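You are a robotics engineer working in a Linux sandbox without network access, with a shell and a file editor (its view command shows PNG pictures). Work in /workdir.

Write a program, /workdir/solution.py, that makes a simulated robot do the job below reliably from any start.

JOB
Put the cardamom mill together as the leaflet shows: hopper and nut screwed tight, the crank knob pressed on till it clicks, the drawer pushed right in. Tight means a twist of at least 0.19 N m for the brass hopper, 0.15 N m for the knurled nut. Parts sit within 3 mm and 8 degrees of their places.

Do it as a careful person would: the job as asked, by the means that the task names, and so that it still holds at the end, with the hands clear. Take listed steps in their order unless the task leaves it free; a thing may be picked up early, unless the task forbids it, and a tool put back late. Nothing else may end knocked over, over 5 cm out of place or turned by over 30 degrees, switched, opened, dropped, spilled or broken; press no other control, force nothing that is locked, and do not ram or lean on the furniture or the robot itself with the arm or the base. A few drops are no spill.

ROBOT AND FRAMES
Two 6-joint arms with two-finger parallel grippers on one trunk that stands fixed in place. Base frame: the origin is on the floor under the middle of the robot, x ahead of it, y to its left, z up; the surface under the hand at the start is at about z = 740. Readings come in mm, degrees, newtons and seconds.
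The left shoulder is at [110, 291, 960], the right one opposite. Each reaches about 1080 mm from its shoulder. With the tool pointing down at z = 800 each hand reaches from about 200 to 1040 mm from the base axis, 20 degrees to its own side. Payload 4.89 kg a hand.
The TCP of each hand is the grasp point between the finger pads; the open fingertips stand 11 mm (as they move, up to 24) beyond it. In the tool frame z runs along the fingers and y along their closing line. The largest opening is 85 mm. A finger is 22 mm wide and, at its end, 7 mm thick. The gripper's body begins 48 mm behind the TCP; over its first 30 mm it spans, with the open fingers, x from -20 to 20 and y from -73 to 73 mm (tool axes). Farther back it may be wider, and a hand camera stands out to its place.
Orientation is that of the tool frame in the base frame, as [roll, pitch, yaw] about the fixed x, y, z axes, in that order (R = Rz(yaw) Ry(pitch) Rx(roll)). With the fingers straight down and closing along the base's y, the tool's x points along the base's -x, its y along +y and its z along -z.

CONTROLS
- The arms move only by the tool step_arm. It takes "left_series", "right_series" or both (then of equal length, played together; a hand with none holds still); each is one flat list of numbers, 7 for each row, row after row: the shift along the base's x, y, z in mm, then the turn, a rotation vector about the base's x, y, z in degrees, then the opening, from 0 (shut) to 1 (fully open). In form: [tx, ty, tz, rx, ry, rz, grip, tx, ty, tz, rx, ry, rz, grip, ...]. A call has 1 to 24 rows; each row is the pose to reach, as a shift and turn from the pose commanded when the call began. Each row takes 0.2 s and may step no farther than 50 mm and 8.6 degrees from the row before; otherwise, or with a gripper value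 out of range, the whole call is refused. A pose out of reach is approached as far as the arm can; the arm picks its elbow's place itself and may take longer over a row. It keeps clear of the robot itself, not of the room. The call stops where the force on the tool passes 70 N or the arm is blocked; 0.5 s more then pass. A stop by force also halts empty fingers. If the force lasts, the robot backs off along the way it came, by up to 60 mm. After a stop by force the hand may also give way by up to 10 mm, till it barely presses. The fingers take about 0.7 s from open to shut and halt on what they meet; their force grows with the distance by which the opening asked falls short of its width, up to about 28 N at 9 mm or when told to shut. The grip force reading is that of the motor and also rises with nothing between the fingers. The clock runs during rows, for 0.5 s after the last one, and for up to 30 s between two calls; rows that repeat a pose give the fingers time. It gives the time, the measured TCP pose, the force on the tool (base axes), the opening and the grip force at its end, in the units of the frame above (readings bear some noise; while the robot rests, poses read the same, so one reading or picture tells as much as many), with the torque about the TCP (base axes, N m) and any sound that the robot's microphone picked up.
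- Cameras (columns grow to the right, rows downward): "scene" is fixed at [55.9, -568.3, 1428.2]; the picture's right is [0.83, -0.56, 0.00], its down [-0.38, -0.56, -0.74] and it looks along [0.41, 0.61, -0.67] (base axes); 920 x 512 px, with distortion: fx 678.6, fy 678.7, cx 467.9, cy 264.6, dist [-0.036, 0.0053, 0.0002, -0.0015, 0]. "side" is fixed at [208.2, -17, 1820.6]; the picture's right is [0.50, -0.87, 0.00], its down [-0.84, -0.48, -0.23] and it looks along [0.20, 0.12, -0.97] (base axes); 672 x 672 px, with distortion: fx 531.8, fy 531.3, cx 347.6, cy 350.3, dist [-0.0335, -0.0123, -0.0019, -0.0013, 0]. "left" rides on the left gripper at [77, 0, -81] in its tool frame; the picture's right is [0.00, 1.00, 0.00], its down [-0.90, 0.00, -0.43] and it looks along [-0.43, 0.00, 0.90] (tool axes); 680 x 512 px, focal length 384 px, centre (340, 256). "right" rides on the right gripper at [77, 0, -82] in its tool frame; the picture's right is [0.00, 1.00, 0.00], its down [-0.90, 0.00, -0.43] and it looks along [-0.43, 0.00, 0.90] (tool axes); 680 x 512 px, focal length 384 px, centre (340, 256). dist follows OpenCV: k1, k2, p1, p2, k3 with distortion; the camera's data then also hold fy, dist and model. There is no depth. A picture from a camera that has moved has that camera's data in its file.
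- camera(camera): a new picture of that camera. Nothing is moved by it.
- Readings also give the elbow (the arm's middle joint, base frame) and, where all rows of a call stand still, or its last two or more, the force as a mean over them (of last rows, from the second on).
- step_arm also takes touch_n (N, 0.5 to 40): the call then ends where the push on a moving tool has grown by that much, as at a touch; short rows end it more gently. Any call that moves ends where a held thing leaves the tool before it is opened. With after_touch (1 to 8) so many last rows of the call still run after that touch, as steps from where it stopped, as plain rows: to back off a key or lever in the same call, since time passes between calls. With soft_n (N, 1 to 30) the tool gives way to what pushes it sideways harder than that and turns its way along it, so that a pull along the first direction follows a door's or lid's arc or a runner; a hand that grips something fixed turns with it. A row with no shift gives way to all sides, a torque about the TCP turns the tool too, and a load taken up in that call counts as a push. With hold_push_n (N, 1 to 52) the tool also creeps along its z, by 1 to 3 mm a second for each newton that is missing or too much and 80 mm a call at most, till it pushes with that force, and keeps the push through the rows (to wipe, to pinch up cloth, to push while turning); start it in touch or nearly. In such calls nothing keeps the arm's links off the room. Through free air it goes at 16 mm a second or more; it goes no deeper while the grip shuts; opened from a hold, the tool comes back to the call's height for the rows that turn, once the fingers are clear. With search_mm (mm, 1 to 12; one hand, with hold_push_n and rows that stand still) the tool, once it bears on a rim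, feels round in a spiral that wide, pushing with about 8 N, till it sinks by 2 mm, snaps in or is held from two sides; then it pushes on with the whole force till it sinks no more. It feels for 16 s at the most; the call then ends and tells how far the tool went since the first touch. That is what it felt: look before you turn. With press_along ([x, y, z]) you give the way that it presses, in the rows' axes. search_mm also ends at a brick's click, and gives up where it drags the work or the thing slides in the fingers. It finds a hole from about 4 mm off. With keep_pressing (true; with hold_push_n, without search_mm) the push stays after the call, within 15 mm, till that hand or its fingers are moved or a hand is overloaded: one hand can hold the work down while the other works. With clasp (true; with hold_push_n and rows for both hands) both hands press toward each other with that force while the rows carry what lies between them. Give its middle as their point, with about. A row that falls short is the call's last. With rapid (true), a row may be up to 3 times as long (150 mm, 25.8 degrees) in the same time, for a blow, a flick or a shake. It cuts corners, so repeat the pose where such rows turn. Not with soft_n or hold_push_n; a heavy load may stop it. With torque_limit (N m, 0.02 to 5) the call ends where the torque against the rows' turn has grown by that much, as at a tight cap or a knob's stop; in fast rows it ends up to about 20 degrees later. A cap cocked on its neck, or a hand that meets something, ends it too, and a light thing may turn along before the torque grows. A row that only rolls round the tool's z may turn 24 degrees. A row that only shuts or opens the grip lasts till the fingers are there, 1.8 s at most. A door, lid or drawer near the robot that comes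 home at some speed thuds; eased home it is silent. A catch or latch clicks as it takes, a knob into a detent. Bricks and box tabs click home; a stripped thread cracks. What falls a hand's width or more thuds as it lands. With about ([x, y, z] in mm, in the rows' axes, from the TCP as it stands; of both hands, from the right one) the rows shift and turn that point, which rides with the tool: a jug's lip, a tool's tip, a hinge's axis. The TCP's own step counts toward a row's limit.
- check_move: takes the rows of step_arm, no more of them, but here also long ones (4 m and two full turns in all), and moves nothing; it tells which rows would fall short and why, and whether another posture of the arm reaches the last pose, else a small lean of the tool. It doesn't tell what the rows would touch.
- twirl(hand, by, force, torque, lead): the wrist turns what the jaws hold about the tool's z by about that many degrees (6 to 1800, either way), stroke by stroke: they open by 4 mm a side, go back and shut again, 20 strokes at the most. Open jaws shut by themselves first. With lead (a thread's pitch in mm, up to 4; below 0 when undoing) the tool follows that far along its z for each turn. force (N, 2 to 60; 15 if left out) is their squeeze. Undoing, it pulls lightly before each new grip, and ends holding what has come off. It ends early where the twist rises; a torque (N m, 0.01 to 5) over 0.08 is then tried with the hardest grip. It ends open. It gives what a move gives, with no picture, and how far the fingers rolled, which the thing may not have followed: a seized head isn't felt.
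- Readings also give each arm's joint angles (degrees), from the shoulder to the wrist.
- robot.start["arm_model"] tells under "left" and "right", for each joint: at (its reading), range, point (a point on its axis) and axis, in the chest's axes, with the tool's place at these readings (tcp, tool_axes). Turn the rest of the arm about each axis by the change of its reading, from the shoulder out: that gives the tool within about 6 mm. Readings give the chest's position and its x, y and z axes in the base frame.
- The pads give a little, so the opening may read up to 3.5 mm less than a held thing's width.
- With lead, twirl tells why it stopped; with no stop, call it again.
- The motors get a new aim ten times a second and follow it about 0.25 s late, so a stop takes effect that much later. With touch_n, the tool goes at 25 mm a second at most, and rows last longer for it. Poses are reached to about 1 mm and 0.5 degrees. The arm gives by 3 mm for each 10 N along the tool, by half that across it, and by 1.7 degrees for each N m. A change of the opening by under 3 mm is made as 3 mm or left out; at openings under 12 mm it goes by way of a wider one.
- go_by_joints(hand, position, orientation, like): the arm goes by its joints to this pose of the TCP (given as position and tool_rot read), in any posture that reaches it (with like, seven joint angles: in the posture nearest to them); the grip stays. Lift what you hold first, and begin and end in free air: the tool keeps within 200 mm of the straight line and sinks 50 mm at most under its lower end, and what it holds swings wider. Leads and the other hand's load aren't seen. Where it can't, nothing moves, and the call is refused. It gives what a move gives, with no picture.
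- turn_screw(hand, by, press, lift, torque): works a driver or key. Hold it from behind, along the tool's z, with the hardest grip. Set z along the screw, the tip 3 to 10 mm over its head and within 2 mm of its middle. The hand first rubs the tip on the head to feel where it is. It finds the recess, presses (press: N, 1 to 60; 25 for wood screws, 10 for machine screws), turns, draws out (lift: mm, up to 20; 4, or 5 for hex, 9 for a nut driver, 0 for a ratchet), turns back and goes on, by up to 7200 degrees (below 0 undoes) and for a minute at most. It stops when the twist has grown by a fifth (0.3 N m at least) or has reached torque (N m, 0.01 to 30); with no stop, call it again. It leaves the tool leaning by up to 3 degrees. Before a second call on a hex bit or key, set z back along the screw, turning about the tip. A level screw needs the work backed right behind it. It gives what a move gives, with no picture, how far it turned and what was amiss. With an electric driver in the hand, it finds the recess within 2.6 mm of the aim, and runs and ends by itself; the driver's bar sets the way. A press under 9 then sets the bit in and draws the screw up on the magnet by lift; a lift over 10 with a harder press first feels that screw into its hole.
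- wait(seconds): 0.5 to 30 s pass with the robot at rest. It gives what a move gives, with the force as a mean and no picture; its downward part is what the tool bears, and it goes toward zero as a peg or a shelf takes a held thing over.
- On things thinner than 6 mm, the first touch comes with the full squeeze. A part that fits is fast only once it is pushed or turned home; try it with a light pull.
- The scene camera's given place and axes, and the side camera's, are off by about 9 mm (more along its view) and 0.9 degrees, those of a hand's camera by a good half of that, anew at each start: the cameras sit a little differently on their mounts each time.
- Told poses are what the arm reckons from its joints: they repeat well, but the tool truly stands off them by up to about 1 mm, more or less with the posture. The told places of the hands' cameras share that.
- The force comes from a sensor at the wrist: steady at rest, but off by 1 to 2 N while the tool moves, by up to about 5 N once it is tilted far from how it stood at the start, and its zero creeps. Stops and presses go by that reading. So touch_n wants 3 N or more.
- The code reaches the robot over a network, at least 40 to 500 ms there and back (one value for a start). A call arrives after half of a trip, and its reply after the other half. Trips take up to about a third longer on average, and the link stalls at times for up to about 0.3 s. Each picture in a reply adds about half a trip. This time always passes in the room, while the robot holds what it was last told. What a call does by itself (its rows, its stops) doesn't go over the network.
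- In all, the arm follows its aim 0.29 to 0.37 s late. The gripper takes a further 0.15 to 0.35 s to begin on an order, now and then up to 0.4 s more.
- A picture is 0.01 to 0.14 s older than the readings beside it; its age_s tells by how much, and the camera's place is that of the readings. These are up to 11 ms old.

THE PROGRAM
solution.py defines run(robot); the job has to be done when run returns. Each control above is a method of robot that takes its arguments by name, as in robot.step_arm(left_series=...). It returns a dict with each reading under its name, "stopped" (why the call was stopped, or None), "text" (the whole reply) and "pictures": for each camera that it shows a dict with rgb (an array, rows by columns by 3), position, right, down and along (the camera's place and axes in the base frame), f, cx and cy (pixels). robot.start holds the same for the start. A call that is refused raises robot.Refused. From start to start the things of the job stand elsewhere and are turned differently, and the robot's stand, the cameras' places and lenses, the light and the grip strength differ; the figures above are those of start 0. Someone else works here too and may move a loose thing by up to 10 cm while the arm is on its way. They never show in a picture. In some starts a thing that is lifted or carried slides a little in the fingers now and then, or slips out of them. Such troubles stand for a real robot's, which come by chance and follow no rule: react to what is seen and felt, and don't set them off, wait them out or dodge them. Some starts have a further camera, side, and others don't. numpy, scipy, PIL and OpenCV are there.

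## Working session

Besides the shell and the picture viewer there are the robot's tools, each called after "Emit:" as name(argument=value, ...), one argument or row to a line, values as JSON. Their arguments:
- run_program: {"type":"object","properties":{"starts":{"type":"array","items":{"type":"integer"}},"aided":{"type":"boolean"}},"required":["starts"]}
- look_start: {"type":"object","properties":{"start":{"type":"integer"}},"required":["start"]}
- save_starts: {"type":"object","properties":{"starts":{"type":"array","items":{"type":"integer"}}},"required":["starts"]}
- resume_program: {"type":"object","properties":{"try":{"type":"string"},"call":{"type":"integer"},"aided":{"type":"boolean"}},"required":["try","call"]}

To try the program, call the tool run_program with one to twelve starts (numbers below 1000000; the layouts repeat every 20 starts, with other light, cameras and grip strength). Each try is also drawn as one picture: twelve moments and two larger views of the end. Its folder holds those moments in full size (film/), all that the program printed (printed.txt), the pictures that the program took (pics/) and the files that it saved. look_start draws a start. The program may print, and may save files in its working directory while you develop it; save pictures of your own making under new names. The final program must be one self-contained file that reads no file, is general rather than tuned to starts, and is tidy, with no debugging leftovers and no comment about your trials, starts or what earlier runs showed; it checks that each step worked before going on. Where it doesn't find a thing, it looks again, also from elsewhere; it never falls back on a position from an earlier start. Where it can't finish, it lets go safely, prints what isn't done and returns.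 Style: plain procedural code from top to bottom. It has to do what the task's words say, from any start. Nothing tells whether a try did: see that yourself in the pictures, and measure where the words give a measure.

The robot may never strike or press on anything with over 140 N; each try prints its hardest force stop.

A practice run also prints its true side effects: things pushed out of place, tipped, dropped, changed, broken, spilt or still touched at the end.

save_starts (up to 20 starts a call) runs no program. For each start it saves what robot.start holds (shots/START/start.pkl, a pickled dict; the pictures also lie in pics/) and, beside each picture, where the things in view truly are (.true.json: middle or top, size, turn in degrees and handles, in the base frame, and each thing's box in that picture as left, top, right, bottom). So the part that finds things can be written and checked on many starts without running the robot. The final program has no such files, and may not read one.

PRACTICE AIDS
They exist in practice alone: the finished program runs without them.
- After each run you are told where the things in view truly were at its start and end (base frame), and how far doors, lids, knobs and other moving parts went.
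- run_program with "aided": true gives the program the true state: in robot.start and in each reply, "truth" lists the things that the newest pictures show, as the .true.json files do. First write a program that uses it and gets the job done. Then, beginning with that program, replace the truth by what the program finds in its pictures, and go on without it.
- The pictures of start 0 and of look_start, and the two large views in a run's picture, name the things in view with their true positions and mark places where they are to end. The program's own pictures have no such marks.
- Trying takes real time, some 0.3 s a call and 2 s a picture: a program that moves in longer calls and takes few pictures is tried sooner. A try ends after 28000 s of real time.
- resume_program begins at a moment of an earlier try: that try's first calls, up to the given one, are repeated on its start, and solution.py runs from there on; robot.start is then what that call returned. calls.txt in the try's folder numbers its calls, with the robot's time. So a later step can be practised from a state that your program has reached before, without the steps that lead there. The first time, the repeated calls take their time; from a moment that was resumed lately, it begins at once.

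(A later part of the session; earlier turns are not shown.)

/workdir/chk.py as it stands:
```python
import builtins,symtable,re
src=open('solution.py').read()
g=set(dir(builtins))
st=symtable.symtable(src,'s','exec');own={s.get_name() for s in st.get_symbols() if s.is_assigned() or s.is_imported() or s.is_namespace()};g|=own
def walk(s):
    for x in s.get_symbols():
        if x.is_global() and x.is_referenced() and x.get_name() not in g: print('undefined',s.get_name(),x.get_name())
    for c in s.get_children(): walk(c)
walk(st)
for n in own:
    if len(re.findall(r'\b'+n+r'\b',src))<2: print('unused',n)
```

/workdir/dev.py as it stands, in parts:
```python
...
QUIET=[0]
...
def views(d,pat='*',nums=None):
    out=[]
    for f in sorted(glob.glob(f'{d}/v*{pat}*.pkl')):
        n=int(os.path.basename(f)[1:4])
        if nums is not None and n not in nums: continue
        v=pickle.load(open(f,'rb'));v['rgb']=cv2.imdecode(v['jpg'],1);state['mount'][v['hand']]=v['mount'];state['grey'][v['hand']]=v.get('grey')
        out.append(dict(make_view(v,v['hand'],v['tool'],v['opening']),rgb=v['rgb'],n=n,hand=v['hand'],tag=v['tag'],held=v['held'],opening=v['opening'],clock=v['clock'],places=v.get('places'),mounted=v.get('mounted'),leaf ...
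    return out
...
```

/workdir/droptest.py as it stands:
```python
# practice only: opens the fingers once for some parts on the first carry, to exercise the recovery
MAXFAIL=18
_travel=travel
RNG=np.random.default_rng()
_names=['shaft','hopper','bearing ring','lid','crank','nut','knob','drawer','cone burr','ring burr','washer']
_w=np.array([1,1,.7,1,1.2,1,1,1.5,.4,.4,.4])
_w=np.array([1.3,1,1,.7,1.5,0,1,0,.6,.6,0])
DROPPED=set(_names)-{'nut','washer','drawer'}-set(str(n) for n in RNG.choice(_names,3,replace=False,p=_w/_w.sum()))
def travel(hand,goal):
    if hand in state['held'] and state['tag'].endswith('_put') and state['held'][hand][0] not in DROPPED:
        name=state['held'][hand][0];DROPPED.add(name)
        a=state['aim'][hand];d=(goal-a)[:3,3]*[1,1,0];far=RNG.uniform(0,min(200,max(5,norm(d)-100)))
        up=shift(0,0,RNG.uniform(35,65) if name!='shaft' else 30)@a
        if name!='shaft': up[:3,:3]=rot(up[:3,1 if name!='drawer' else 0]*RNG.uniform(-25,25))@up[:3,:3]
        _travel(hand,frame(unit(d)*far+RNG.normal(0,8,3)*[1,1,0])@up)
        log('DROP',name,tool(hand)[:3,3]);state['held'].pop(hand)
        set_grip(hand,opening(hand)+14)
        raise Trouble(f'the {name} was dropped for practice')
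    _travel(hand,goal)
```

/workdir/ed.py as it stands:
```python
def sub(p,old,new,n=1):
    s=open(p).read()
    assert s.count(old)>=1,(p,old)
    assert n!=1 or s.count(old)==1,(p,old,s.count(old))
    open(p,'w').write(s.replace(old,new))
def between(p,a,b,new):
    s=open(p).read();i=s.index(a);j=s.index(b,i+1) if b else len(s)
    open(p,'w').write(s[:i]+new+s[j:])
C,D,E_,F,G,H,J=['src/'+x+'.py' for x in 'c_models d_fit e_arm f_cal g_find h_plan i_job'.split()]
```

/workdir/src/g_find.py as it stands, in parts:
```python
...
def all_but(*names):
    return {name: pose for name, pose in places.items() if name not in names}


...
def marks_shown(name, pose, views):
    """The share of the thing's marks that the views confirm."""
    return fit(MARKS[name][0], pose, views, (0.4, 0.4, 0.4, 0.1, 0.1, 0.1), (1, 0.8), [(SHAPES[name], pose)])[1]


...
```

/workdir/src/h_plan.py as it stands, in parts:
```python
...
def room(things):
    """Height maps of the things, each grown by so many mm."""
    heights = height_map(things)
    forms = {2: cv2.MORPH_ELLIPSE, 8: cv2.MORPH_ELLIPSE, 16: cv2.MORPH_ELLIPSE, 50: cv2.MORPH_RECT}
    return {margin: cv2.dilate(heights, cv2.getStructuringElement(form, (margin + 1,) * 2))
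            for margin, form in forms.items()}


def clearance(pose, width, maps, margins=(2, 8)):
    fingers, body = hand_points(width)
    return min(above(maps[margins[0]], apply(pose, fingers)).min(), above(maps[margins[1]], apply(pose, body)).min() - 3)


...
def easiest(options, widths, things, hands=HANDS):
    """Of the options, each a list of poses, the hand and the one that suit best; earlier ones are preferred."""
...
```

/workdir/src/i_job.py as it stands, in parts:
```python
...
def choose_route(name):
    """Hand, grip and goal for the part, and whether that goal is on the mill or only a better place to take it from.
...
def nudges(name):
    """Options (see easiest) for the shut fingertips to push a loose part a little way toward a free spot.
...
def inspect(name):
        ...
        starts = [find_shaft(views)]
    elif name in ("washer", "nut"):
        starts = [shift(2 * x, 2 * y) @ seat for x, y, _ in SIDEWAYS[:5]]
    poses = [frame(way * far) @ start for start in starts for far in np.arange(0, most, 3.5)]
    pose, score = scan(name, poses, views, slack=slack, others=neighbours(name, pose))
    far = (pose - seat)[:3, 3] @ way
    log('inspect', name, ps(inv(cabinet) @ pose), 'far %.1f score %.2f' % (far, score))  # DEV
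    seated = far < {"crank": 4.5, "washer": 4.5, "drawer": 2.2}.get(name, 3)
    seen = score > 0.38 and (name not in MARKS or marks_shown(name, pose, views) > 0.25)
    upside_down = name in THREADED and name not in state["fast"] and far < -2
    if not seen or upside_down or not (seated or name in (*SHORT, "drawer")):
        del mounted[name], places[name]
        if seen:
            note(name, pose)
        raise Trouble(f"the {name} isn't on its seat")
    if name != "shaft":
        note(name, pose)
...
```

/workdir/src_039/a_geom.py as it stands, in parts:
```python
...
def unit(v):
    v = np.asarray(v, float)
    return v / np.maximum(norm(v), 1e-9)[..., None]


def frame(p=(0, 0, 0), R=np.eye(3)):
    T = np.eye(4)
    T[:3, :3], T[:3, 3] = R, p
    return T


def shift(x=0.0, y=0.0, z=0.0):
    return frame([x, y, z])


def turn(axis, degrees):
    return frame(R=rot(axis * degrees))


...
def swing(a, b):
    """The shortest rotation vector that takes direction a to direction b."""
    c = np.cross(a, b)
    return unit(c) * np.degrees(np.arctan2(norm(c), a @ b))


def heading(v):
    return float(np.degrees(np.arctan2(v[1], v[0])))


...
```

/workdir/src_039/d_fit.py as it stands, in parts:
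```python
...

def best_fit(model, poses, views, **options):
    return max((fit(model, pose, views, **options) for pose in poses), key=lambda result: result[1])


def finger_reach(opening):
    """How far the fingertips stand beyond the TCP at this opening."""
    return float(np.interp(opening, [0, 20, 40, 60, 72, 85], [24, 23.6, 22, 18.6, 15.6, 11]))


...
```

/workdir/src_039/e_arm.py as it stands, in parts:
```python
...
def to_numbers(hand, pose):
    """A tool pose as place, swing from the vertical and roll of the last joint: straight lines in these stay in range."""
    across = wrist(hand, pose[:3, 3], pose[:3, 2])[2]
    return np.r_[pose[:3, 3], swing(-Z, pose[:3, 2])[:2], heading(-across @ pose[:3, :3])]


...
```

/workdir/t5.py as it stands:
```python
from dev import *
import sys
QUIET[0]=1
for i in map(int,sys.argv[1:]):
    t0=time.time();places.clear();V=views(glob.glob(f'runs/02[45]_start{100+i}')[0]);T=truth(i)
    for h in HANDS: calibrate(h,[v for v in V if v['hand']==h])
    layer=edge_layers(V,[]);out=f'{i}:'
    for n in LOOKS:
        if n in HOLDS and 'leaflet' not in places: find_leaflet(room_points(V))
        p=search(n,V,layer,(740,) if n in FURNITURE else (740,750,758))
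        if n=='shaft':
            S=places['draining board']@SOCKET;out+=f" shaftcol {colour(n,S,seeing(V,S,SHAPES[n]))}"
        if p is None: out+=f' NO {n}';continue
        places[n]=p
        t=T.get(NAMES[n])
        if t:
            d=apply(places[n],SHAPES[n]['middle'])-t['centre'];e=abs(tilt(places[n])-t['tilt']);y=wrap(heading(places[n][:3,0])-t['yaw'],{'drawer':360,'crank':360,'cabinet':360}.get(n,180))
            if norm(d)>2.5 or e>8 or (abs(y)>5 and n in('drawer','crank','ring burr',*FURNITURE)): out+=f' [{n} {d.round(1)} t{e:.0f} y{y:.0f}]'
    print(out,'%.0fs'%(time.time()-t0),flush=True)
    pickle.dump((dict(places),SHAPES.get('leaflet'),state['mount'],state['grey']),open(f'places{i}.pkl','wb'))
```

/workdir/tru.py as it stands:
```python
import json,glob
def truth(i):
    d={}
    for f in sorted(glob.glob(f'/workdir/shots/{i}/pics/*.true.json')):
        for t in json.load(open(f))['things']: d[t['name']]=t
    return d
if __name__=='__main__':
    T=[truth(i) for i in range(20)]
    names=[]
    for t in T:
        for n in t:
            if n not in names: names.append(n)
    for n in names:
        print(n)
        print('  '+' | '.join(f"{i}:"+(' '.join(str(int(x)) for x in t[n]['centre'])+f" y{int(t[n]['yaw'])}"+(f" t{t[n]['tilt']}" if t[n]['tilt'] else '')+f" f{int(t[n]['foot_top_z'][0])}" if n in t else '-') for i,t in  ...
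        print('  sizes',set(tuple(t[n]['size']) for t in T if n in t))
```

```bash
cd /workdir; sed -n 66,80p src/f_cal.py; cat > p59.py <<'EOF'
from ed import *
between(D,'def best_fit(','def finger_reach(','')
sub(J,'''    seen = score > 0.38 and (name not in MARKS or marks_shown(name, pose, views) > 0.25)''',
'''    seen = score + marks_shown(name, pose, views) > 0.65 if name in MARKS else score > 0.38''')
EOF
python3 p59.py; export OMP_NUM_THREADS=1 OPENBLAS_NUM_THREADS=1; (python3 t43.py runs/039_* runs/035_* runs/036_* runs/034_start179 | cut -c1-56 > o1.txt &) ; python3 t43.py runs/038_* runs/037_* | cut -c1-56 > o2.txt; sleep 20; cat o1.txt o2.txt | paste - - 
```

```text
def calibrate(hand, views):
    """Finds the camera's place from the room and from the open fingers, and the table's grey."""
    matches = matched_rays(views)
    mount = adjust_mount(views, matches, NOMINAL_MOUNT, 8)
    mean = sum(view["image"] for view in views) / len(views)  # only the fingers stay sharp in it
    steady = dict(views[0], image=mean, camera=mount, open=np.ones_like(views[0]["open"]))
    pose, score = best_fit(OPEN_FINGERS, [shift(x, 0, z) for x in (-2, 0, 2) for z in (-2, 0, 2)], [steady],
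                           slack=(3, 3, 3, 0.12, 0.12, 0.12), prior=np.eye(4), pivot=mount[:3, 3])
    if score > 0.7:
        mount = adjust_mount(views, matches, inv(pose) @ mount, 0.1)
    log('cal', hand, mount[:3, 3], 'fingers', pose[:3, 3], '%.2f' % score)  # DEV
    state["mount"][hand] = mount
    state["grey"][hand] = np.median([view["image"][:300:4, ::4] for view in views], axis=(0, 1, 2))
    for view in views:
        view.update(make_view(view["picture"], hand, view["tool"], 85))
039_start230 [202, 203] far 0.4 s 0.64 m 0.53 | -0.6:0.5	039_start232 [226, 227] far 0.5 s 0.52 m 0.48 | -0.6:0.4
039_start233 [175, 176] far -0.2 s 0.45 m 0.40 | -0.8:0.	039_start236 [187, 188] far 0.6 s 0.63 m 0.57 | -0.4:0.5
039_start237 [196, 197] far 0.6 s 0.59 m 0.51 | -0.6:0.5	039_start238 [238, 239] far 0.4 s 0.48 m 0.43 | -0.4:0.4
035_start175 [109, 110] far 0.2 s 0.54 m 0.49 | -0.6:0.5	035_start180 [85, 86] far 0.9 s 0.55 m 0.50 | -0.2:0.46/
035_start181 [86, 87] far 0.3 s 0.62 m 0.54 | -0.6:0.53/	035_start185 [87, 88] far 0.4 s 0.53 m 0.50 | -0.6:0.47/
035_start186 [88, 89] far 0.5 s 0.53 m 0.47 | -0.5:0.50/	035_start189 [121, 122] far 0.5 s 0.59 m 0.53 | -1.1:0.4
035_start191 [103, 104] far 0.0 s 0.54 m 0.49 | -0.8:0.5	035_start192 [92, 93] far 0.8 s 0.63 m 0.55 | -0.7:0.42/
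035_start198 [121, 122] far 0.4 s 0.54 m 0.50 | -0.4:0.5	036_start183 [94, 95] far 0.4 s 0.58 m 0.50 | -0.6:0.49/
036_start184 [139, 140] far 1.1 s 0.41 m 0.34 | -1.0:0.3	036_start187 [91, 92] far -0.1 s 0.59 m 0.53 | -0.6:0.57
036_start188 [93, 94] far 1.4 s 0.58 m 0.48 | -0.9:0.41/	036_start190 [102, 103] far -0.6 s 0.51 m 0.42 | -0.6:0.
036_start193 [105, 106] far 0.7 s 0.51 m 0.47 | -0.8:0.4	036_start194 [97, 98] far 0.2 s 0.61 m 0.54 | -0.5:0.53/
036_start195 [97, 98] far 0.7 s 0.51 m 0.51 | -0.5:0.46/	036_start197 [104, 105] far 0.4 s 0.54 m 0.50 | -0.6:0.5
036_start199 [103, 104] far -0.1 s 0.50 m 0.48 | -0.8:0.	runs/034_start179 the cabinet isn't where it was
034_start179 [129, 130] far 60.5 s 0.29 m 0.16 | -1.1:0.	034_start179 [131, 132] far 0.3 s 0.34 m 0.16 | -1.0:0.2
038_start221 [256, 257] far 0.6 s 0.55 m 0.50 | -0.7:0.4	038_start222 [227, 228] far 0.1 s 0.55 m 0.45 | -0.6:0.4
038_start223 [199, 200] far -0.3 s 0.53 m 0.49 | -0.9:0.	038_start224 [193, 194] far 0.5 s 0.53 m 0.47 | -0.6:0.4
038_start225 [262, 263] far 0.2 s 0.56 m 0.49 | -0.5:0.4	038_start226 [176, 177] far -0.0 s 0.59 m 0.54 | -0.5:0.
038_start227 [177, 178] far 0.3 s 0.58 m 0.52 | -0.4:0.5	037_start182 [106, 107] far -0.0 s 0.49 m 0.41 | -0.7:0.
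037_start196 [88, 89] far 0.9 s 0.53 m 0.48 | -1.1:0.39/	037_start200 [88, 89] far 0.5 s 0.52 m 0.46 | -0.6:0.45/
037_start201 [106, 107] far -0.1 s 0.52 m 0.43 | -0.6:0.	037_start203 [100, 101] far -0.0 s 0.60 m 0.48 | -0.6:0.
037_start205 [145, 146] far 0.6 s 0.54 m 0.44 | -0.4:0.4	037_start206 [136, 137] far 0.3 s 0.63 m 0.53 | -0.5:0.5
037_start209 [133, 134] far 2.3 s 0.53 m 0.52 | -0.8:0.4	037_start209 [135, 136] far 0.5 s 0.57 m 0.53 | -0.6:0.4
037_start211 [92, 93] far -0.2 s 0.61 m 0.51 | -0.6:0.56	037_start212 [95, 96] far 0.2 s 0.46 m 0.41 | -0.7:0.41/
037_start218 [112, 113] far 0.5 s 0.60 m 0.55 | -0.3:0.5	
```

```bash
cd /workdir; cat > p60.py <<'EOF'
from ed import *
sub(F,'''    pose, score = best_fit(OPEN_FINGERS, [shift(x, 0, z) for x in (-2, 0, 2) for z in (-2, 0, 2)], [steady],
                           slack=(3, 3, 3, 0.12, 0.12, 0.12), prior=np.eye(4), pivot=mount[:3, 3])
''','''    fits = [fit(OPEN_FINGERS, shift(x, 0, z), [steady], (3, 3, 3, 0.12, 0.12, 0.12), prior=np.eye(4), pivot=mount[:3, 3])
            for x in (-2, 0, 2) for z in (-2, 0, 2)]
    pose, score = max(fits, key=lambda result: result[1])
''')
sub('droptest.py','''        _travel(hand,frame(unit(d)*far+RNG.normal(0,8,3)*[1,1,0])@up)
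''','''        up=frame(unit(d)*far+RNG.normal(0,8,3)*[1,1,0])@up
        while clearance(up,60,room(places),(16,16))<25: up=shift(0,0,10)@up
        _travel(hand,up)
''')
EOF
python3 p60.py; export OMP_NUM_THREADS=1 OPENBLAS_NUM_THREADS=1; (python3 t23.py runs/039_start231 shaft 21 33 > o1.txt 2>&1 &) ; python3 t23.py runs/039_start239 lid 66 78 > o2.txt 2>&1; sleep 60; cat o1.txt o2.txt | cut -c1-200
```

```text
## shaft 21 2 flips shaft [0.59 0.49]
search shaft [ 502.36 -174.33  740.33] yaw 83.6 tilt [ 0.41 -2.24] 0.59 before 0.18 [0.2  0.11 0.09 0.07 0.05] [ 0.01  0.03 -0.24]
  22s
## shaft 21 4 flips shaft [0.59 0.49]
search shaft [ 502.36 -174.33  740.33] yaw 83.6 tilt [ 0.41 -2.24] 0.59 before 0.18 [0.2  0.17 0.17 0.16 0.15] [ 0.01  0.03 -0.24]
  44s
## shaft 33 2 flips shaft [0.63 0.53]
search shaft [ 502.52 -173.94  739.68] yaw 83.5 tilt [ 0.45 -2.23] 0.63 before 0.18 [0.31 0.3  0.1  0.07 0.06] [ 0.01  0.03 -0.22]
  17s
## shaft 33 4 flips shaft [0.63 0.53]
search shaft [ 502.52 -173.94  739.69] yaw 83.5 tilt [ 0.45 -2.23] 0.63 before 0.18 [0.32 0.2  0.15 0.14 0.14] [ 0.01  0.03 -0.22]
  39s
## lid 66 2 flips lid [0.68]
search lid [722.61 206.13 773.8 ] yaw -14.8 tilt [ 46.27 -13.33] 0.68 before 0.23 [0.3  0.09 0.08 0.08 0.07] [ 0.19 -0.21 -0.15]
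  18s
## lid 66 4 flips lid [0.68]
search lid [722.61 206.13 773.8 ] yaw -14.8 tilt [ 46.27 -13.33] 0.68 before 0.18 [0.33 0.11 0.09 0.09 0.08] [ 0.19 -0.21 -0.15]
  26s
## lid 78 2 flips lid [0.69]
search lid [722.4  205.67 774.21] yaw -13.5 tilt [ 46.38 -12.92] 0.69 before 0.24 [0.29 0.11 0.11 0.07 0.07] [ 0.19 -0.25 -0.05]
  13s
## lid 78 4 flips lid [0.69]
search lid [722.4  205.68 774.2 ] yaw -13.8 tilt [ 46.38 -12.93] 0.69 before 0.18 [0.32 0.14 0.12 0.08 0.08] [ 0.19 -0.25 -0.05]
  21s
```

```bash
cd /workdir; cat > t46.py <<'EOF'
from dev import *
QUIET[0]=1
def tiltpose(p,t):
    z=np.r_[np.array(t)/57.3,np.sqrt(1-(np.array(t)**2).sum()/57.3**2)];return frame(p,rot(swing(Z,z)))
for d,n,name,pose in (('runs/039_start239',66,'lid',tiltpose([722.61,206.13,773.8],[46.27,-13.33])),('runs/039_start231',21,'shaft',tiltpose([502.4,-174.3,740.3],[.4,-2.2])@turn(Z,83))):
    v=views(d,nums=[n])[0];places.clear();places.update(v['places']);mounted.clear();mounted.update(v['mounted']);SHAPES['leaflet']=v['leaflet']
    places[name]=pose;t0=time.time();r=choose_route(name)
    print(name,r and (r[0],r[1]['lean'],r[3],to_numbers(r[0],pose@r[1]['pose'])),'%.0fs'%(time.time()-t0))
    h,p=easiest(list(nudges(name)),[0],all_but(name));print(h,p and [q[:3,3] for q in p])
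EOF
export OMP_NUM_THREADS=1 OPENBLAS_NUM_THREADS=1; python3 t46.py; (python3 t5.py 0 1 2 3 4 5 6 7 8 9 > o1.txt 2>&1 &); timeout 560 python3 t5.py 10 11 12 13 14 15 16 17 18 19 > o2.txt 2>&1; cat o1.txt o2.txt | cut -c1-200
```

```text
lid ('left', -40, False, array([736.19, 202.22, 796.58,   4.76,  16.51,  -7.89])) 2s
None None
shaft ('right', 0, True, array([ 503.08, -178.05,  838.03,    2.2 ,    0.4 ,  -19.13])) 1s
right [array([ 527.41, -183.1 ,  776.15]), array([ 504.17, -177.12,  776.15]), array([ 479.96, -170.9 ,  776.15])]
0: shaftcol [ 0.16 -0.17 -0.21] 55s
1: shaftcol [ 0.17 -0.25 -0.23] 46s
2: shaftcol [ 0.15 -0.24 -0.25] 50s
3: shaftcol [ 0.15 -0.19 -0.29] 53s
4: shaftcol [ 0.17 -0.23 -0.25] 51s
5: shaftcol [ 0.18 -0.24 -0.26] 51s
6: shaftcol [ 0.17 -0.22 -0.29] 53s
7: shaftcol [ 0.17 -0.22 -0.29] 49s
8: shaftcol [ 0.17 -0.18 -0.22] 50s
9: shaftcol [ 0.19 -0.28 -0.28] 53s
10: shaftcol [ 0.18 -0.23 -0.26] 51s
11: shaftcol [ 0.17 -0.23 -0.2 ] 51s
12: shaftcol [ 0.14 -0.14 -0.24] 54s
13: shaftcol [ 0.18 -0.31 -0.15] 52s
14: shaftcol [ 0.17 -0.25 -0.38] 52s
15: shaftcol [ 0.18 -0.26 -0.27] 48s
16: shaftcol [ 0.15 -0.17 -0.32] 48s
17: [crank [ 1.  -1.2 -2.4] t1 y-1] shaftcol [ 0.16 -0.2  -0.23] 47s
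18: shaftcol [ 0.17 -0.24 -0.2 ] 53s
19: shaftcol [ 0.13 -0.15 -0.18] 53s
```

```bash
cd /workdir; cat build.py; python3 build.py && python3 chk.py; python3 build.py final; python3 chk.py; wc solution.py; awk 'length>125' solution.py | head; grep -n "DEV\|log(\|stage(\|dev_" solution.py | head; sed -n 1,100p solution.py
```

```text
import sys,glob,re
head='import functools\nimport itertools\nimport re\n\nimport cv2\nimport numpy as np\nfrom scipy.spatial.transform import Rotation\n\n'
parts=[open(f).read() for f in sorted(glob.glob('src/*.py'))]
s=head+'\n\n'.join(parts)
if sys.argv[1:]==['final']:
    s=open('doc.txt').read()+''.join(l for l in s.splitlines(True) if not l.rstrip().endswith('# DEV'))
else:
    s+='\n\n'+open('devhooks.py').read()+'\n'+''.join(open(f).read() for f in sys.argv[1:])
open('solution.py','w').write(s)
unused json
unused os
 1921 12813 94984 solution.py
    slides = [frame(Z * 15 + down * drop + np.cross(Y, down) * aside) @ turn(Y, angle) @ frame(Z * -15) @ held @ turn(Z, roll)
        yaws += [heading(places[thing][:3, 0]) + side for thing in FURNITURE if thing in places for side in range(0, 360, 90)]
766:            r, g, b = np.log((pixels + 4) / (view["grey"] + 4)).T
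"""Puts the cardamom mill together in the leaflet's order.

The hand cameras survey the table, and each part is found by fitting the edges of its shape to the pictures.
A grip is chosen that keeps the hand clear where the part lies and at the mill. The part is lowered by touch,
screwed or pressed home where it has to be, and looked at on its seat before the next one is fetched.
A step that doesn't work out is begun again from a new look.

Lengths are in mm, angles in degrees, and poses are 4 x 4 matrices in the base frame unless said otherwise.
"""
import functools
import itertools
import re

import cv2
import numpy as np
from scipy.spatial.transform import Rotation

# ---------------------------------------------------------------- geometry

X, Y, Z = np.eye(3)
DOWN = np.diag([-1.0, 1.0, -1.0])


def rot(vector):
    return Rotation.from_rotvec(vector, degrees=True).as_matrix()


def rotvec(R):
    return Rotation.from_matrix(R).as_rotvec(degrees=True)


def norm(v):
    return np.linalg.norm(v, axis=-1)


def unit(v):
    v = np.asarray(v, float)
    return v / np.maximum(norm(v), 1e-9)[..., None]


def frame(p=(0, 0, 0), R=np.eye(3)):
    T = np.eye(4)
    T[:3, :3], T[:3, 3] = R, p
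    return T


def shift(x=0.0, y=0.0, z=0.0):
    return frame([x, y, z])


def turn(axis, degrees):
    return frame(R=rot(axis * degrees))


def inv(T):
    return frame(-T[:3, :3].T @ T[:3, 3], T[:3, :3].T)


def apply(T, points):
    return np.asarray(points) @ T[:3, :3].T + T[:3, 3]


def swing(a, b):
    """The shortest rotation vector that takes direction a to direction b."""
    c = np.cross(a, b)
    return unit(c) * np.degrees(np.arctan2(norm(c), a @ b))


def heading(v):
    return float(np.degrees(np.arctan2(v[1], v[0])))


def wrap(degrees, period=360.0):
    return (degrees + period / 2) % period - period / 2


def tilt(T):
    return float(np.degrees(np.arccos(np.clip(T[2, 2], -1, 1))))


# ---------------------------------------------------------------- shapes

def lathe(profile, place=np.eye(4)):
    """A solid of revolution from a closed, anticlockwise (radius, height) outline."""
    profile = np.array(profile, float)
    low = profile[:, 1].min() - 1
    cells = np.round((profile - [0, low]) * 10).astype(np.int32)
    section = np.zeros((cells[:, 1].max() + 11, cells[:, 0].max() + 11), np.uint8)
    cv2.fillPoly(section, [cells], 1)
    both = np.hstack([section[:, ::-1], section])
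    depth = cv2.distanceTransform(both, cv2.DIST_L2, 3) - cv2.distanceTransform(1 - both, cv2.DIST_L2, 3)
    return dict(profile=profile, low=low, depth=depth[:, section.shape[1]:] / 10, place=place, hole=False)


def prism(outline, low, high, hole=False):
    """An upright solid, or a hole, from a convex, anticlockwise (x, y) outline."""
    return dict(outline=np.array(outline, float), low=low, high=high, hole=hole)


def box(x0, x1, y0, y1, z0, z1, hole=False):
```

```bash
cd /workdir; cat > p61.py <<'EOF'
from ed import *
sub(J,'''    slides = [frame(Z * 15 + down * drop + np.cross(Y, down) * aside) @ turn(Y, angle) @ frame(Z * -15) @ held @ turn(Z, roll)
''','''    slides = [frame(Z * 15 + down * drop + np.cross(Y, down) * aside, rot(Y * angle)) @ frame(Z * -15) @ held @ turn(Z, roll)
''')
sub(J,'''        yaws += [heading(places[thing][:3, 0]) + side for thing in FURNITURE if thing in places for side in range(0, 360, 90)]
''','''        edges = [heading(places[thing][:3, 0]) for thing in FURNITURE if thing in places]
        yaws += [edge + side for edge in edges for side in range(0, 360, 90)]
''')
EOF
python3 p61.py; python3 build.py final; python3 chk.py; awk 'length>125' solution.py; python3 -c "import solution"; cp solution.py final_a.py
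```

```text
(no output)
```

Emit:
run_program(
  starts=[240,241,242,243,244,245,246,247,248,249],
)

```text
start 240: the program ran to its end; ended at 1137 s after 523 calls; force stops 0; side effects: none; picture: runs/043_start240/film.png
truly, at the start (base frame, mm): mill cabinet middle [482.0, 92.0, 783.0], turned -84.0 degrees; mill shaft middle [515.0, -83.0, 815.0], turned -90.0 degrees; cone burr middle [578.0, -221.0, 753.0], turned -50.0 degrees; ring burr middle [544.0, 286.0, 761.0], turned -132.0 degrees; bearing ring middle [438.0, 275.0, 757.0], turned -95.0 degrees; hopper lid middle [304.0, 429.0, 755.0], turned -54.0 degrees; crank arm middle [368.0, -220.0, 760.0], turned 47.0 degrees; thick washer middle [365.0, -83.0, 760.0], turned -90.0 degrees; mill drawer middle [268.0, 311.0, 767.0], turned 116.0 degrees; brass hopper middle [508.0, 477.0, 769.0], turned -60.0 degrees; knurled nut middle [429.0, -100.0, 757.0], turned 13.0 degrees; crank knob middle [440.0, -167.0, 767.0], turned 90.0 degrees; bamboo board middle [405.0, 335.0, 745.0], turned -90.0 degrees; draining board middle [405.0, -125.0, 753.0], turned -90.0 degrees; leaflet middle [721.0, 98.0, 873.0], turned -83.0 degrees
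truly, at the end (base frame, mm): mill cabinet middle [483.0, 92.0, 783.0], turned -94.0 degrees; mill shaft middle [483.0, 92.0, 861.0], turned 169.0 degrees; cone burr middle [483.0, 92.0, 829.0], turned 177.0 degrees; ring burr middle [483.0, 93.0, 827.0], turned 86.0 degrees; bearing ring middle [483.0, 93.0, 875.0], turned -97.0 degrees; hopper lid middle [483.0, 92.0, 887.0], turned -22.0 degrees; crank arm middle [480.0, 58.0, 912.0], turned -94.0 degrees; thick washer middle [483.0, 91.0, 914.0], turned 103.0 degrees; mill drawer middle [468.0, 94.0, 771.0], turned -94.0 degrees; brass hopper middle [483.0, 92.0, 845.0], turned -42.0 degrees; knurled nut middle [482.0, 91.0, 923.0], turned -135.0 degrees; crank knob middle [478.0, 22.0, 923.0], turned 37.0 degrees
nut: the nut slipped out
knob: the knob slipped out
The mill is put together.

start 241: the program ran to its end; ended at 1165 s after 444 calls; force stops 0; side effects: none; picture: runs/043_start241/film.png
truly, at the start (base frame, mm): mill cabinet middle [484.0, 44.0, 783.0], turned 174.0 degrees; mill shaft middle [515.0, -133.0, 815.0], turned -90.0 degrees; cone burr middle [389.0, -239.0, 763.0], turned -95.0 degrees; ring burr middle [516.0, 254.0, 761.0], turned 93.0 degrees; bearing ring middle [416.0, 233.0, 757.0], turned -91.0 degrees; hopper lid middle [406.0, 314.0, 755.0], turned -22.0 degrees; crank arm middle [304.0, -279.0, 759.0], turned -126.0 degrees; thick washer middle [365.0, -133.0, 760.0], turned -90.0 degrees; mill drawer middle [276.0, 206.0, 767.0], turned 72.0 degrees; brass hopper middle [502.0, 325.0, 779.0], turned 89.0 degrees; knurled nut middle [412.0, -142.0, 757.0], turned -155.0 degrees; crank knob middle [400.0, -284.0, 753.0], turned 180.0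 degrees; draining board middle [405.0, -175.0, 753.0], turned -90.0 degrees; bamboo board middle [396.0, 281.0, 745.0], turned -91.0 degrees; leaflet middle [718.0, 124.0, 873.0], turned -101.0 degrees
truly, at the end (base frame, mm): mill cabinet middle [484.0, 43.0, 783.0], turned 164.0 degrees; mill shaft middle [483.0, 43.0, 861.0], turned -24.0 degrees; cone burr middle [483.0, 43.0, 829.0], turned 30.0 degrees; ring burr middle [483.0, 43.0, 827.0], turned -17.0 degrees; bearing ring middle [483.0, 43.0, 875.0], turned -16.0 degrees; hopper lid middle [483.0, 43.0, 887.0], turned 17.0 degrees; crank arm middle [450.0, 53.0, 911.0], turned 164.0 degrees; thick washer middle [482.0, 44.0, 914.0], turned 10.0 degrees; mill drawer middle [488.0, 58.0, 771.0], turned 164.0 degrees; brass hopper middle [484.0, 43.0, 845.0], turned 114.0 degrees; knurled nut middle [482.0, 43.0, 923.0], turned -26.0 degrees; crank knob middle [415.0, 63.0, 922.0], turned 15.0 degrees
The mill is put together.

start 242: the program ran to its end; ended at 1039 s after 457 calls; force stops 0; side effects: none; picture: runs/043_start242/film.png
truly, at the start (base frame, mm): mill cabinet middle [535.0, 23.0, 783.0], turned 10.0 degrees; mill shaft middle [550.0, -148.0, 815.0], turned -93.0 degrees; cone burr middle [416.0, -297.0, 751.0], turned 172.0 degrees; ring burr middle [556.0, 267.0, 761.0], turned -165.0 degrees; bearing ring middle [404.0, 233.0, 757.0], turned -78.0 degrees; hopper lid middle [407.0, 431.0, 745.0], turned -5.0 degrees; crank arm middle [614.0, -249.0, 757.0], turned -51.0 degrees; thick washer middle [400.0, -140.0, 760.0], turned -93.0 degrees; mill drawer middle [326.0, 363.0, 767.0], turned 1.0 degrees; brass hopper middle [565.0, 396.0, 776.0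], turned -20.0 degrees; knurled nut middle [452.0, -144.0, 757.0], turned -137.0 degrees; crank knob middle [471.0, -228.0, 767.0], turned 87.0 degrees; leaflet middle [787.0, 45.0, 873.0], turned -89.0 degrees; draining board middle [438.0, -184.0, 753.0], turned -93.0 degrees; bamboo board middle [455.0, 285.0, 745.0], turned -90.0 degrees
truly, at the end (base frame, mm): mill cabinet middle [534.0, 24.0, 783.0], turned -4.0 degrees; mill shaft middle [535.0, 24.0, 861.0], turned 169.0 degrees; cone burr middle [534.0, 24.0, 829.0], turned -4.0 degrees; ring burr middle [534.0, 25.0, 827.0], turned 176.0 degrees; bearing ring middle [534.0, 24.0, 875.0], turned -179.0 degrees; hopper lid middle [534.0, 24.0, 887.0], turned -1.0 degrees; crank arm middle [569.0, 22.0, 911.0], turned -4.0 degrees; thick washer middle [535.0, 24.0, 914.0], turned -171.0 degrees; mill drawer middle [532.0, 9.0, 771.0], turned -4.0 degrees; brass hopper middle [534.0, 24.0, 845.0], turned 1.0 degrees; knurled nut middle [535.0, 24.0, 923.0], turned -178.0 degrees; crank knob middle [605.0, 20.0, 922.0], turned -67.0 degrees
The mill is put together.

start 243: the program ran to its end; ended at 1339 s after 577 calls; force stops 0; side effects: none; picture: runs/043_start243/film.png
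truly, at the start (base frame, mm): mill cabinet middle [677.0, -21.0, 783.0], turned 67.0 degrees; mill shaft middle [715.0, -183.0, 815.0], turned -90.0 degrees; cone burr middle [705.0, -352.0, 753.0], turned 105.0 degrees; ring burr middle [714.0, 188.0, 761.0], turned -88.0 degrees; bearing ring middle [642.0, 213.0, 757.0], turned 7.0 degrees; hopper lid middle [607.0, 314.0, 755.0], turned -13.0 degrees; crank arm middle [515.0, -324.0, 752.0], turned 1.0 degrees; thick washer middle [565.0, -183.0, 760.0], turned -90.0 degrees; mill drawer middle [487.0, 222.0, 767.0], turned 151.0 degrees; brass hopper middle [712.0, 281.0, 779.0], turned 92.0 degrees; knurled nut middle [566.0, -251.0, 757.0], turned -50.0 degrees; crank knob middle [643.0, -321.0, 758.0], turned -86.0 degrees; bamboo board middle [608.0, 233.0, 745.0], turned -88.0 degrees; draining board middle [605.0, -225.0, 753.0], turned -90.0 degrees
truly, at the end (base frame, mm): mill cabinet middle [677.0, -21.0, 783.0], turned 25.0 degrees; mill shaft middle [678.0, -21.0, 861.0], turned 18.0 degrees; cone burr middle [678.0, -21.0, 829.0], turned 87.0 degrees; ring burr middle [677.0, -21.0, 827.0], turned -153.0 degrees; bearing ring middle [678.0, -21.0, 875.0], turned 25.0 degrees; hopper lid middle [678.0, -21.0, 887.0], turned 8.0 degrees; crank arm middle [709.0, -6.0, 911.0], turned 25.0 degrees; thick washer middle [679.0, -20.0, 914.0], turned -117.0 degrees; mill drawer middle [684.0, -35.0, 771.0], turned 25.0 degrees; brass hopper middle [677.0, -21.0, 845.0], turned 146.0 degrees; knurled nut middle [679.0, -21.0, 923.0], turned -58.0 degrees; crank knob middle [742.0, 9.0, 922.0], turned 179.0 degrees
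drawer: the drawer slipped out
drawer: the drawer isn't where it was
The mill is put together.

start 244: the program ran to its end; ended at 1476 s after 615 calls; force stops 1, the hardest at 70 N; side effects: none; picture: runs/043_start244/film.png
truly, at the start (base frame, mm): mill cabinet middle [493.0, -4.0, 783.0], turned -161.0 degrees; mill shaft middle [515.0, -183.0, 815.0], turned -90.0 degrees; cone burr middle [366.0, -332.0, 753.0], turned 6.0 degrees; ring burr middle [562.0, 168.0, 759.0], turned -155.0 degrees; bearing ring middle [442.0, 183.0, 757.0], turned -59.0 degrees; hopper lid middle [383.0, 308.0, 755.0], turned 110.0 degrees; crank arm middle [312.0, -286.0, 762.0], turned -106.0 degrees; thick washer middle [365.0, -183.0, 760.0], turned -90.0 degrees; mill drawer middle [267.0, 148.0, 767.0], turned -94.0 degrees; brass hopper middle [519.0, 258.0, 779.0], turned 83.0 degrees; knurled nut middle [434.0, -215.0, 757.0], turned -172.0 degrees; crank knob middle [476.0, -323.0, 757.0], turned -85.0 degrees; leaflet middle [742.0, -5.0, 873.0], turned -96.0 degrees; draining board middle [405.0, -225.0, 753.0], turned -90.0 degrees; bamboo board middle [410.0, 225.0, 745.0], turned -97.0 degrees
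truly, at the end (base frame, mm): mill cabinet middle [493.0, -4.0, 783.0], turned -165.0 degrees; mill shaft middle [493.0, -4.0, 861.0], turned -172.0 degrees; cone burr middle [493.0, -4.0, 829.0], turned 120.0 degrees; ring burr middle [492.0, -4.0, 827.0], turned -166.0 degrees; bearing ring middle [493.0, -4.0, 875.0], turned 17.0 degrees; hopper lid middle [493.0, -4.0, 887.0], turned 131.0 degrees; crank arm middle [459.0, -13.0, 911.0], turned -165.0 degrees; thick washer middle [492.0, -5.0, 914.0], turned 60.0 degrees; mill drawer middle [489.0, 11.0, 771.0], turned -165.0 degrees; brass hopper middle [493.0, -4.0, 845.0], turned 147.0 degrees; knurled nut middle [492.0, -4.0, 923.0], turned 7.0 degrees; crank knob middle [424.0, -23.0, 922.0], turned -17.0 degrees
cone burr: the cone burr isn't where it was
crank: the crank slipped out
crank: the crank slipped out
The mill is put together.

start 245: the program ran to its end; ended at 1000 s after 478 calls; force stops 0; side effects: none; picture: runs/043_start245/film.png
truly, at the start (base frame, mm): mill cabinet middle [533.0, -39.0, 783.0], turned -62.0 degrees; mill shaft middle [565.0, -233.0, 815.0], turned -90.0 degrees; cone burr middle [414.0, -383.0, 753.0], turned -131.0 degrees; ring burr middle [662.0, 225.0, 751.0], turned -5.0 degrees; bearing ring middle [467.0, 162.0, 757.0], turned 173.0 degrees; hopper lid middle [347.0, 250.0, 755.0], turned -59.0 degrees; crank arm middle [529.0, -389.0, 758.0], turned 98.0 degrees; thick washer middle [415.0, -233.0, 760.0], turned -90.0 degrees; mill drawer middle [323.0, 117.0, 767.0], turned -96.0 degrees; brass hopper middle [551.0, 332.0, 769.0], turned -49.0 degrees; knurled nut middle [490.0, -233.0, 757.0], turned 90.0 degrees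; crank knob middle [474.0, -339.0, 763.0], turned -60.0 degrees; draining board middle [455.0, -275.0, 753.0], turned -90.0 degrees; leaflet middle [758.0, -38.0, 873.0], turned -91.0 degrees; bamboo board middle [452.0, 187.0, 745.0], turned -85.0 degrees
truly, at the end (base frame, mm): mill cabinet middle [533.0, -38.0, 783.0], turned -65.0 degrees; mill shaft middle [533.0, -39.0, 861.0], turned -162.0 degrees; cone burr middle [533.0, -38.0, 829.0], turned 146.0 degrees; ring burr middle [533.0, -37.0, 827.0], turned -65.0 degrees; bearing ring middle [533.0, -38.0, 875.0], turned 111.0 degrees; hopper lid middle [533.0, -39.0, 887.0], turned -60.0 degrees; crank arm middle [549.0, -70.0, 911.0], turned -64.0 degrees; thick washer middle [534.0, -40.0, 914.0], turned 179.0 degrees; mill drawer middle [519.0, -43.0, 771.0], turned -65.0 degrees; brass hopper middle [533.0, -38.0, 845.0], turned -10.0 degrees; knurled nut middle [534.0, -40.0, 923.0], turned -8.0 degrees; crank knob middle [564.0, -103.0, 922.0], turned 121.0 degrees
washer: the washer slipped out
The mill is put together.

start 246: the program ran to its end; ended at 1058 s after 490 calls; force stops 0; side effects: none; picture: runs/043_start246/film.png
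truly, at the start (base frame, mm): mill cabinet middle [604.0, -51.0, 783.0], turned -87.0 degrees; mill shaft middle [615.0, -183.0, 815.0], turned -90.0 degrees; cone burr middle [542.0, -323.0, 753.0], turned -2.0 degrees; ring burr middle [700.0, 323.0, 751.0], turned 135.0 degrees; bearing ring middle [489.0, 204.0, 757.0], turned 82.0 degrees; hopper lid middle [415.0, 342.0, 753.0], turned -53.0 degrees; crank arm middle [477.0, -339.0, 758.0], turned -103.0 degrees; thick washer middle [465.0, -183.0, 760.0], turned -90.0 degrees; mill drawer middle [388.0, 218.0, 767.0], turned 95.0 degrees; brass hopper middle [569.0, 351.0, 774.0], turned -81.0 degrees; knurled nut middle [512.0, -214.0, 757.0], turned -19.0 degrees; crank knob middle [540.0, -267.0, 767.0], turned 90.0 degrees; bamboo board middle [495.0, 232.0, 745.0], turned -95.0 degrees; draining board middle [505.0, -225.0, 753.0], turned -90.0 degrees; leaflet middle [806.0, -32.0, 873.0], turned -90.0 degrees
truly, at the end (base frame, mm): mill cabinet middle [584.0, 1.0, 783.0], turned -100.0 degrees; mill shaft middle [584.0, 0.0, 861.0], turned -107.0 degrees; ring burr middle [584.0, 1.0, 827.0], turned 80.0 degrees; bearing ring middle [584.0, 0.0, 875.0], turned 76.0 degrees; hopper lid middle [584.0, 1.0, 887.0], turned -43.0 degrees; crank arm middle [578.0, -34.0, 911.0], turned -99.0 degrees; thick washer middle [584.0, 0.0, 914.0], turned 105.0 degrees; mill drawer middle [569.0, 3.0, 771.0], turned -99.0 degrees; brass hopper middle [584.0, 1.0, 845.0], turned -53.0 degrees; knurled nut middle [584.0, -1.0, 923.0], turned -120.0 degrees; crank knob middle [572.0, -70.0, 922.0], turned -150.0 degrees
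cabinet: the cabinet isn't where it was
The mill is put together.

start 247: the program ran to its end; ended at 1059 s after 467 calls; force stops 0; side effects: none; picture: runs/043_start247/film.png
truly, at the start (base frame, mm): mill cabinet middle [570.0, 8.0, 783.0], turned -117.0 degrees; mill shaft middle [615.0, -183.0, 815.0], turned -90.0 degrees; cone burr middle [639.0, -278.0, 763.0], turned -95.0 degrees; ring burr middle [671.0, 280.0, 751.0], turned 44.0 degrees; bearing ring middle [490.0, 189.0, 757.0], turned -100.0 degrees; hopper lid middle [477.0, 398.0, 745.0], turned 104.0 degrees; crank arm middle [460.0, -344.0, 752.0], turned 10.0 degrees; thick washer middle [465.0, -183.0, 760.0], turned -90.0 degrees; mill drawer middle [364.0, 229.0, 767.0], turned -147.0 degrees; brass hopper middle [590.0, 266.0, 779.0], turned 80.0 degrees; knurled nut middle [556.0, -217.0, 757.0], turned 79.0 degrees; crank knob middle [506.0, -273.0, 763.0], turned -58.0 degrees; draining board middle [505.0, -225.0, 753.0], turned -90.0 degrees; bamboo board middle [479.0, 240.0, 745.0], turned -100.0 degrees; leaflet middle [845.0, -83.0, 873.0], turned -71.0 degrees
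truly, at the end (base frame, mm): mill cabinet middle [571.0, 8.0, 783.0], turned -128.0 degrees; mill shaft middle [571.0, 7.0, 861.0], turned 45.0 degrees; cone burr middle [571.0, 7.0, 829.0], turned 54.0 degrees; ring burr middle [571.0, 7.0, 827.0], turned 52.0 degrees; bearing ring middle [571.0, 7.0, 875.0], turned -134.0 degrees; hopper lid middle [571.0, 7.0, 887.0], turned 140.0 degrees; crank arm middle [550.0, -21.0, 911.0], turned -128.0 degrees; thick washer middle [570.0, 6.0, 914.0], turned 75.0 degrees; mill drawer middle [560.0, 17.0, 771.0], turned -128.0 degrees; brass hopper middle [571.0, 8.0, 845.0], turned 137.0 degrees; knurled nut middle [570.0, 6.0, 923.0], turned -67.0 degrees; crank knob middle [528.0, -49.0, 922.0], turned 50.0 degrees
drawer: the drawer slipped out
The mill is put together.

start 248: the program ran to its end; ended at 1104 s after 489 calls; force stops 0; side effects: none; picture: runs/043_start248/film.png
truly, at the start (base frame, mm): mill cabinet middle [522.0, 63.0, 783.0], turned -6.0 degrees; mill shaft middle [515.0, -83.0, 815.0], turned -90.0 degrees; cone burr middle [473.0, -246.0, 753.0], turned -47.0 degrees; ring burr middle [563.0, 456.0, 751.0], turned -167.0 degrees; bearing ring middle [273.0, 345.0, 757.0], turned -97.0 degrees; hopper lid middle [465.0, 505.0, 745.0], turned -48.0 degrees; crank arm middle [556.0, -224.0, 752.0], turned 0.0 degrees; thick washer middle [365.0, -83.0, 760.0], turned -90.0 degrees; mill drawer middle [305.0, 231.0, 766.0], turned -161.0 degrees; brass hopper middle [510.0, 380.0, 779.0], turned 90.0 degrees; knurled nut middle [403.0, -155.0, 757.0], turned 10.0 degrees; crank knob middle [396.0, -244.0, 753.0], turned 140.0 degrees; leaflet middle [742.0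, 46.0, 873.0], turned -95.0 degrees; bamboo board middle [405.0, 335.0, 745.0], turned -90.0 degrees; draining board middle [405.0, -125.0, 753.0], turned -90.0 degrees
truly, at the end (base frame, mm): mill cabinet middle [524.0, 82.0, 783.0], turned -31.0 degrees; mill shaft middle [524.0, 81.0, 861.0], turned -129.0 degrees; cone burr middle [524.0, 81.0, 829.0], turned -120.0 degrees; ring burr middle [525.0, 81.0, 827.0], turned 150.0 degrees; bearing ring middle [524.0, 82.0, 875.0], turned 177.0 degrees; hopper lid middle [524.0, 82.0, 887.0], turned 27.0 degrees; crank arm middle [553.0, 63.0, 912.0], turned -32.0 degrees; thick washer middle [524.0, 81.0, 914.0], turned -156.0 degrees; mill drawer middle [516.0, 69.0, 771.0], turned -31.0 degrees; brass hopper middle [524.0, 82.0, 845.0], turned 124.0 degrees; knurled nut middle [525.0, 81.0, 923.0], turned -70.0 degrees; crank knob middle [584.0, 44.0, 923.0], turned 139.0 degrees
The mill is put together.

start 249: the program ran to its end; ended at 1342 s after 580 calls; force stops 0; side effects: none; picture: runs/043_start249/film.png
truly, at the start (base frame, mm): mill cabinet middle [598.0, -5.0, 783.0], turned -65.0 degrees; mill shaft middle [615.0, -183.0, 815.0], turned -90.0 degrees; cone burr middle [583.0, -271.0, 763.0], turned -124.0 degrees; ring burr middle [684.0, 266.0, 751.0], turned -90.0 degrees; bearing ring middle [553.0, 176.0, 757.0], turned -69.0 degrees; hopper lid middle [580.0, 378.0, 745.0], turned 93.0 degrees; crank arm middle [503.0, -305.0, 762.0], turned -84.0 degrees; thick washer middle [465.0, -183.0, 760.0], turned -90.0 degrees; mill drawer middle [398.0, 225.0, 767.0], turned 57.0 degrees; brass hopper middle [610.0, 280.0, 779.0], turned 90.0 degrees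; knurled nut middle [527.0, -224.0, 757.0], turned 168.0 degrees; crank knob middle [554.0, -339.0, 753.0], turned -90.0 degrees; bamboo board middle [505.0, 235.0, 745.0], turned -90.0 degrees; draining board middle [505.0, -225.0, 753.0], turned -90.0 degrees; leaflet middle [855.0, -22.0, 873.0], turned -82.0 degrees
truly, at the end (base frame, mm): mill cabinet middle [599.0, -5.0, 783.0], turned -66.0 degrees; mill shaft middle [599.0, -5.0, 861.0], turned -73.0 degrees; cone burr middle [599.0, -5.0, 829.0], turned 116.0 degrees; ring burr middle [599.0, -4.0, 827.0], turned 116.0 degrees; bearing ring middle [599.0, -5.0, 875.0], turned -69.0 degrees; hopper lid middle [599.0, -5.0, 887.0], turned 74.0 degrees; crank arm middle [613.0, -37.0, 911.0], turned -66.0 degrees; thick washer middle [599.0, -6.0, 914.0], turned 124.0 degrees; mill drawer middle [585.0, -11.0, 771.0], turned -66.0 degrees; brass hopper middle [599.0, -5.0, 845.0], turned 164.0 degrees; knurled nut middle [599.0, -6.0, 923.0], turned 60.0 degrees; crank knob middle [628.0, -70.0, 922.0], turned 83.0 degrees
ring burr: the ring burr slipped out
nut: the nut slipped out
knob: the knob slipped out
The mill is put together.
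```

```bash
cd /workdir; cmp solution.py final_a.py && echo same; wc -l solution.py; ls runs/043_start244; grep -n -i -E "force|stop" runs/043_start244/calls.txt | head -40; echo; cat runs/043_start244/printed.txt | head -60
```

```text
same
1922 solution.py
calls.txt
film
film.png
pics
printed.txt
solution.py

cone burr: the cone burr isn't where it was
crank: the crank slipped out
crank: the crank slipped out
The mill is put together.
```

```bash
cd /workdir; wc -l runs/043_start244/calls.txt; head -20 runs/043_start244/calls.txt | cut -c1-250; echo ...; cut -c1-200 runs/043_start244/calls.txt | awk '{ $1=""; print }' | sed -E 's/[0-9.+-]+//g' | sort | uniq -c | sort -rn | head -30; ls runs/043_start244/film; ls runs/043_start244/pics | wc -l
```

```text
615 runs/043_start244/calls.txt
1 0.3 s check_move
2 3.5 s step_arm
3 3.9 s check_move
4 7.3 s step_arm
5 10.1 s step_arm
6 10.4 s camera
7 13.0 s step_arm
8 13.4 s camera
9 15.8 s step_arm
10 16.2 s camera
11 18.9 s step_arm
12 19.3 s camera
13 23.9 s step_arm
14 24.2 s camera
15 30.2 s step_arm
16 31.8 s step_arm
17 32.1 s camera
18 34.3 s check_move
19 38.7 s step_arm
20 41.5 s step_arm
...
    345   s step_arm
    145   s camera
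    119   s check_move
      4   s twirl
      2   s wait
00_0s.png
01_39s.png
02_112s.png
03_161s.png
04_236s.png
05_329s.png
06_498s.png
07_682s.png
08_949s.png
09_1110s.png
10_1297s.png
11_1476s.png
298
```

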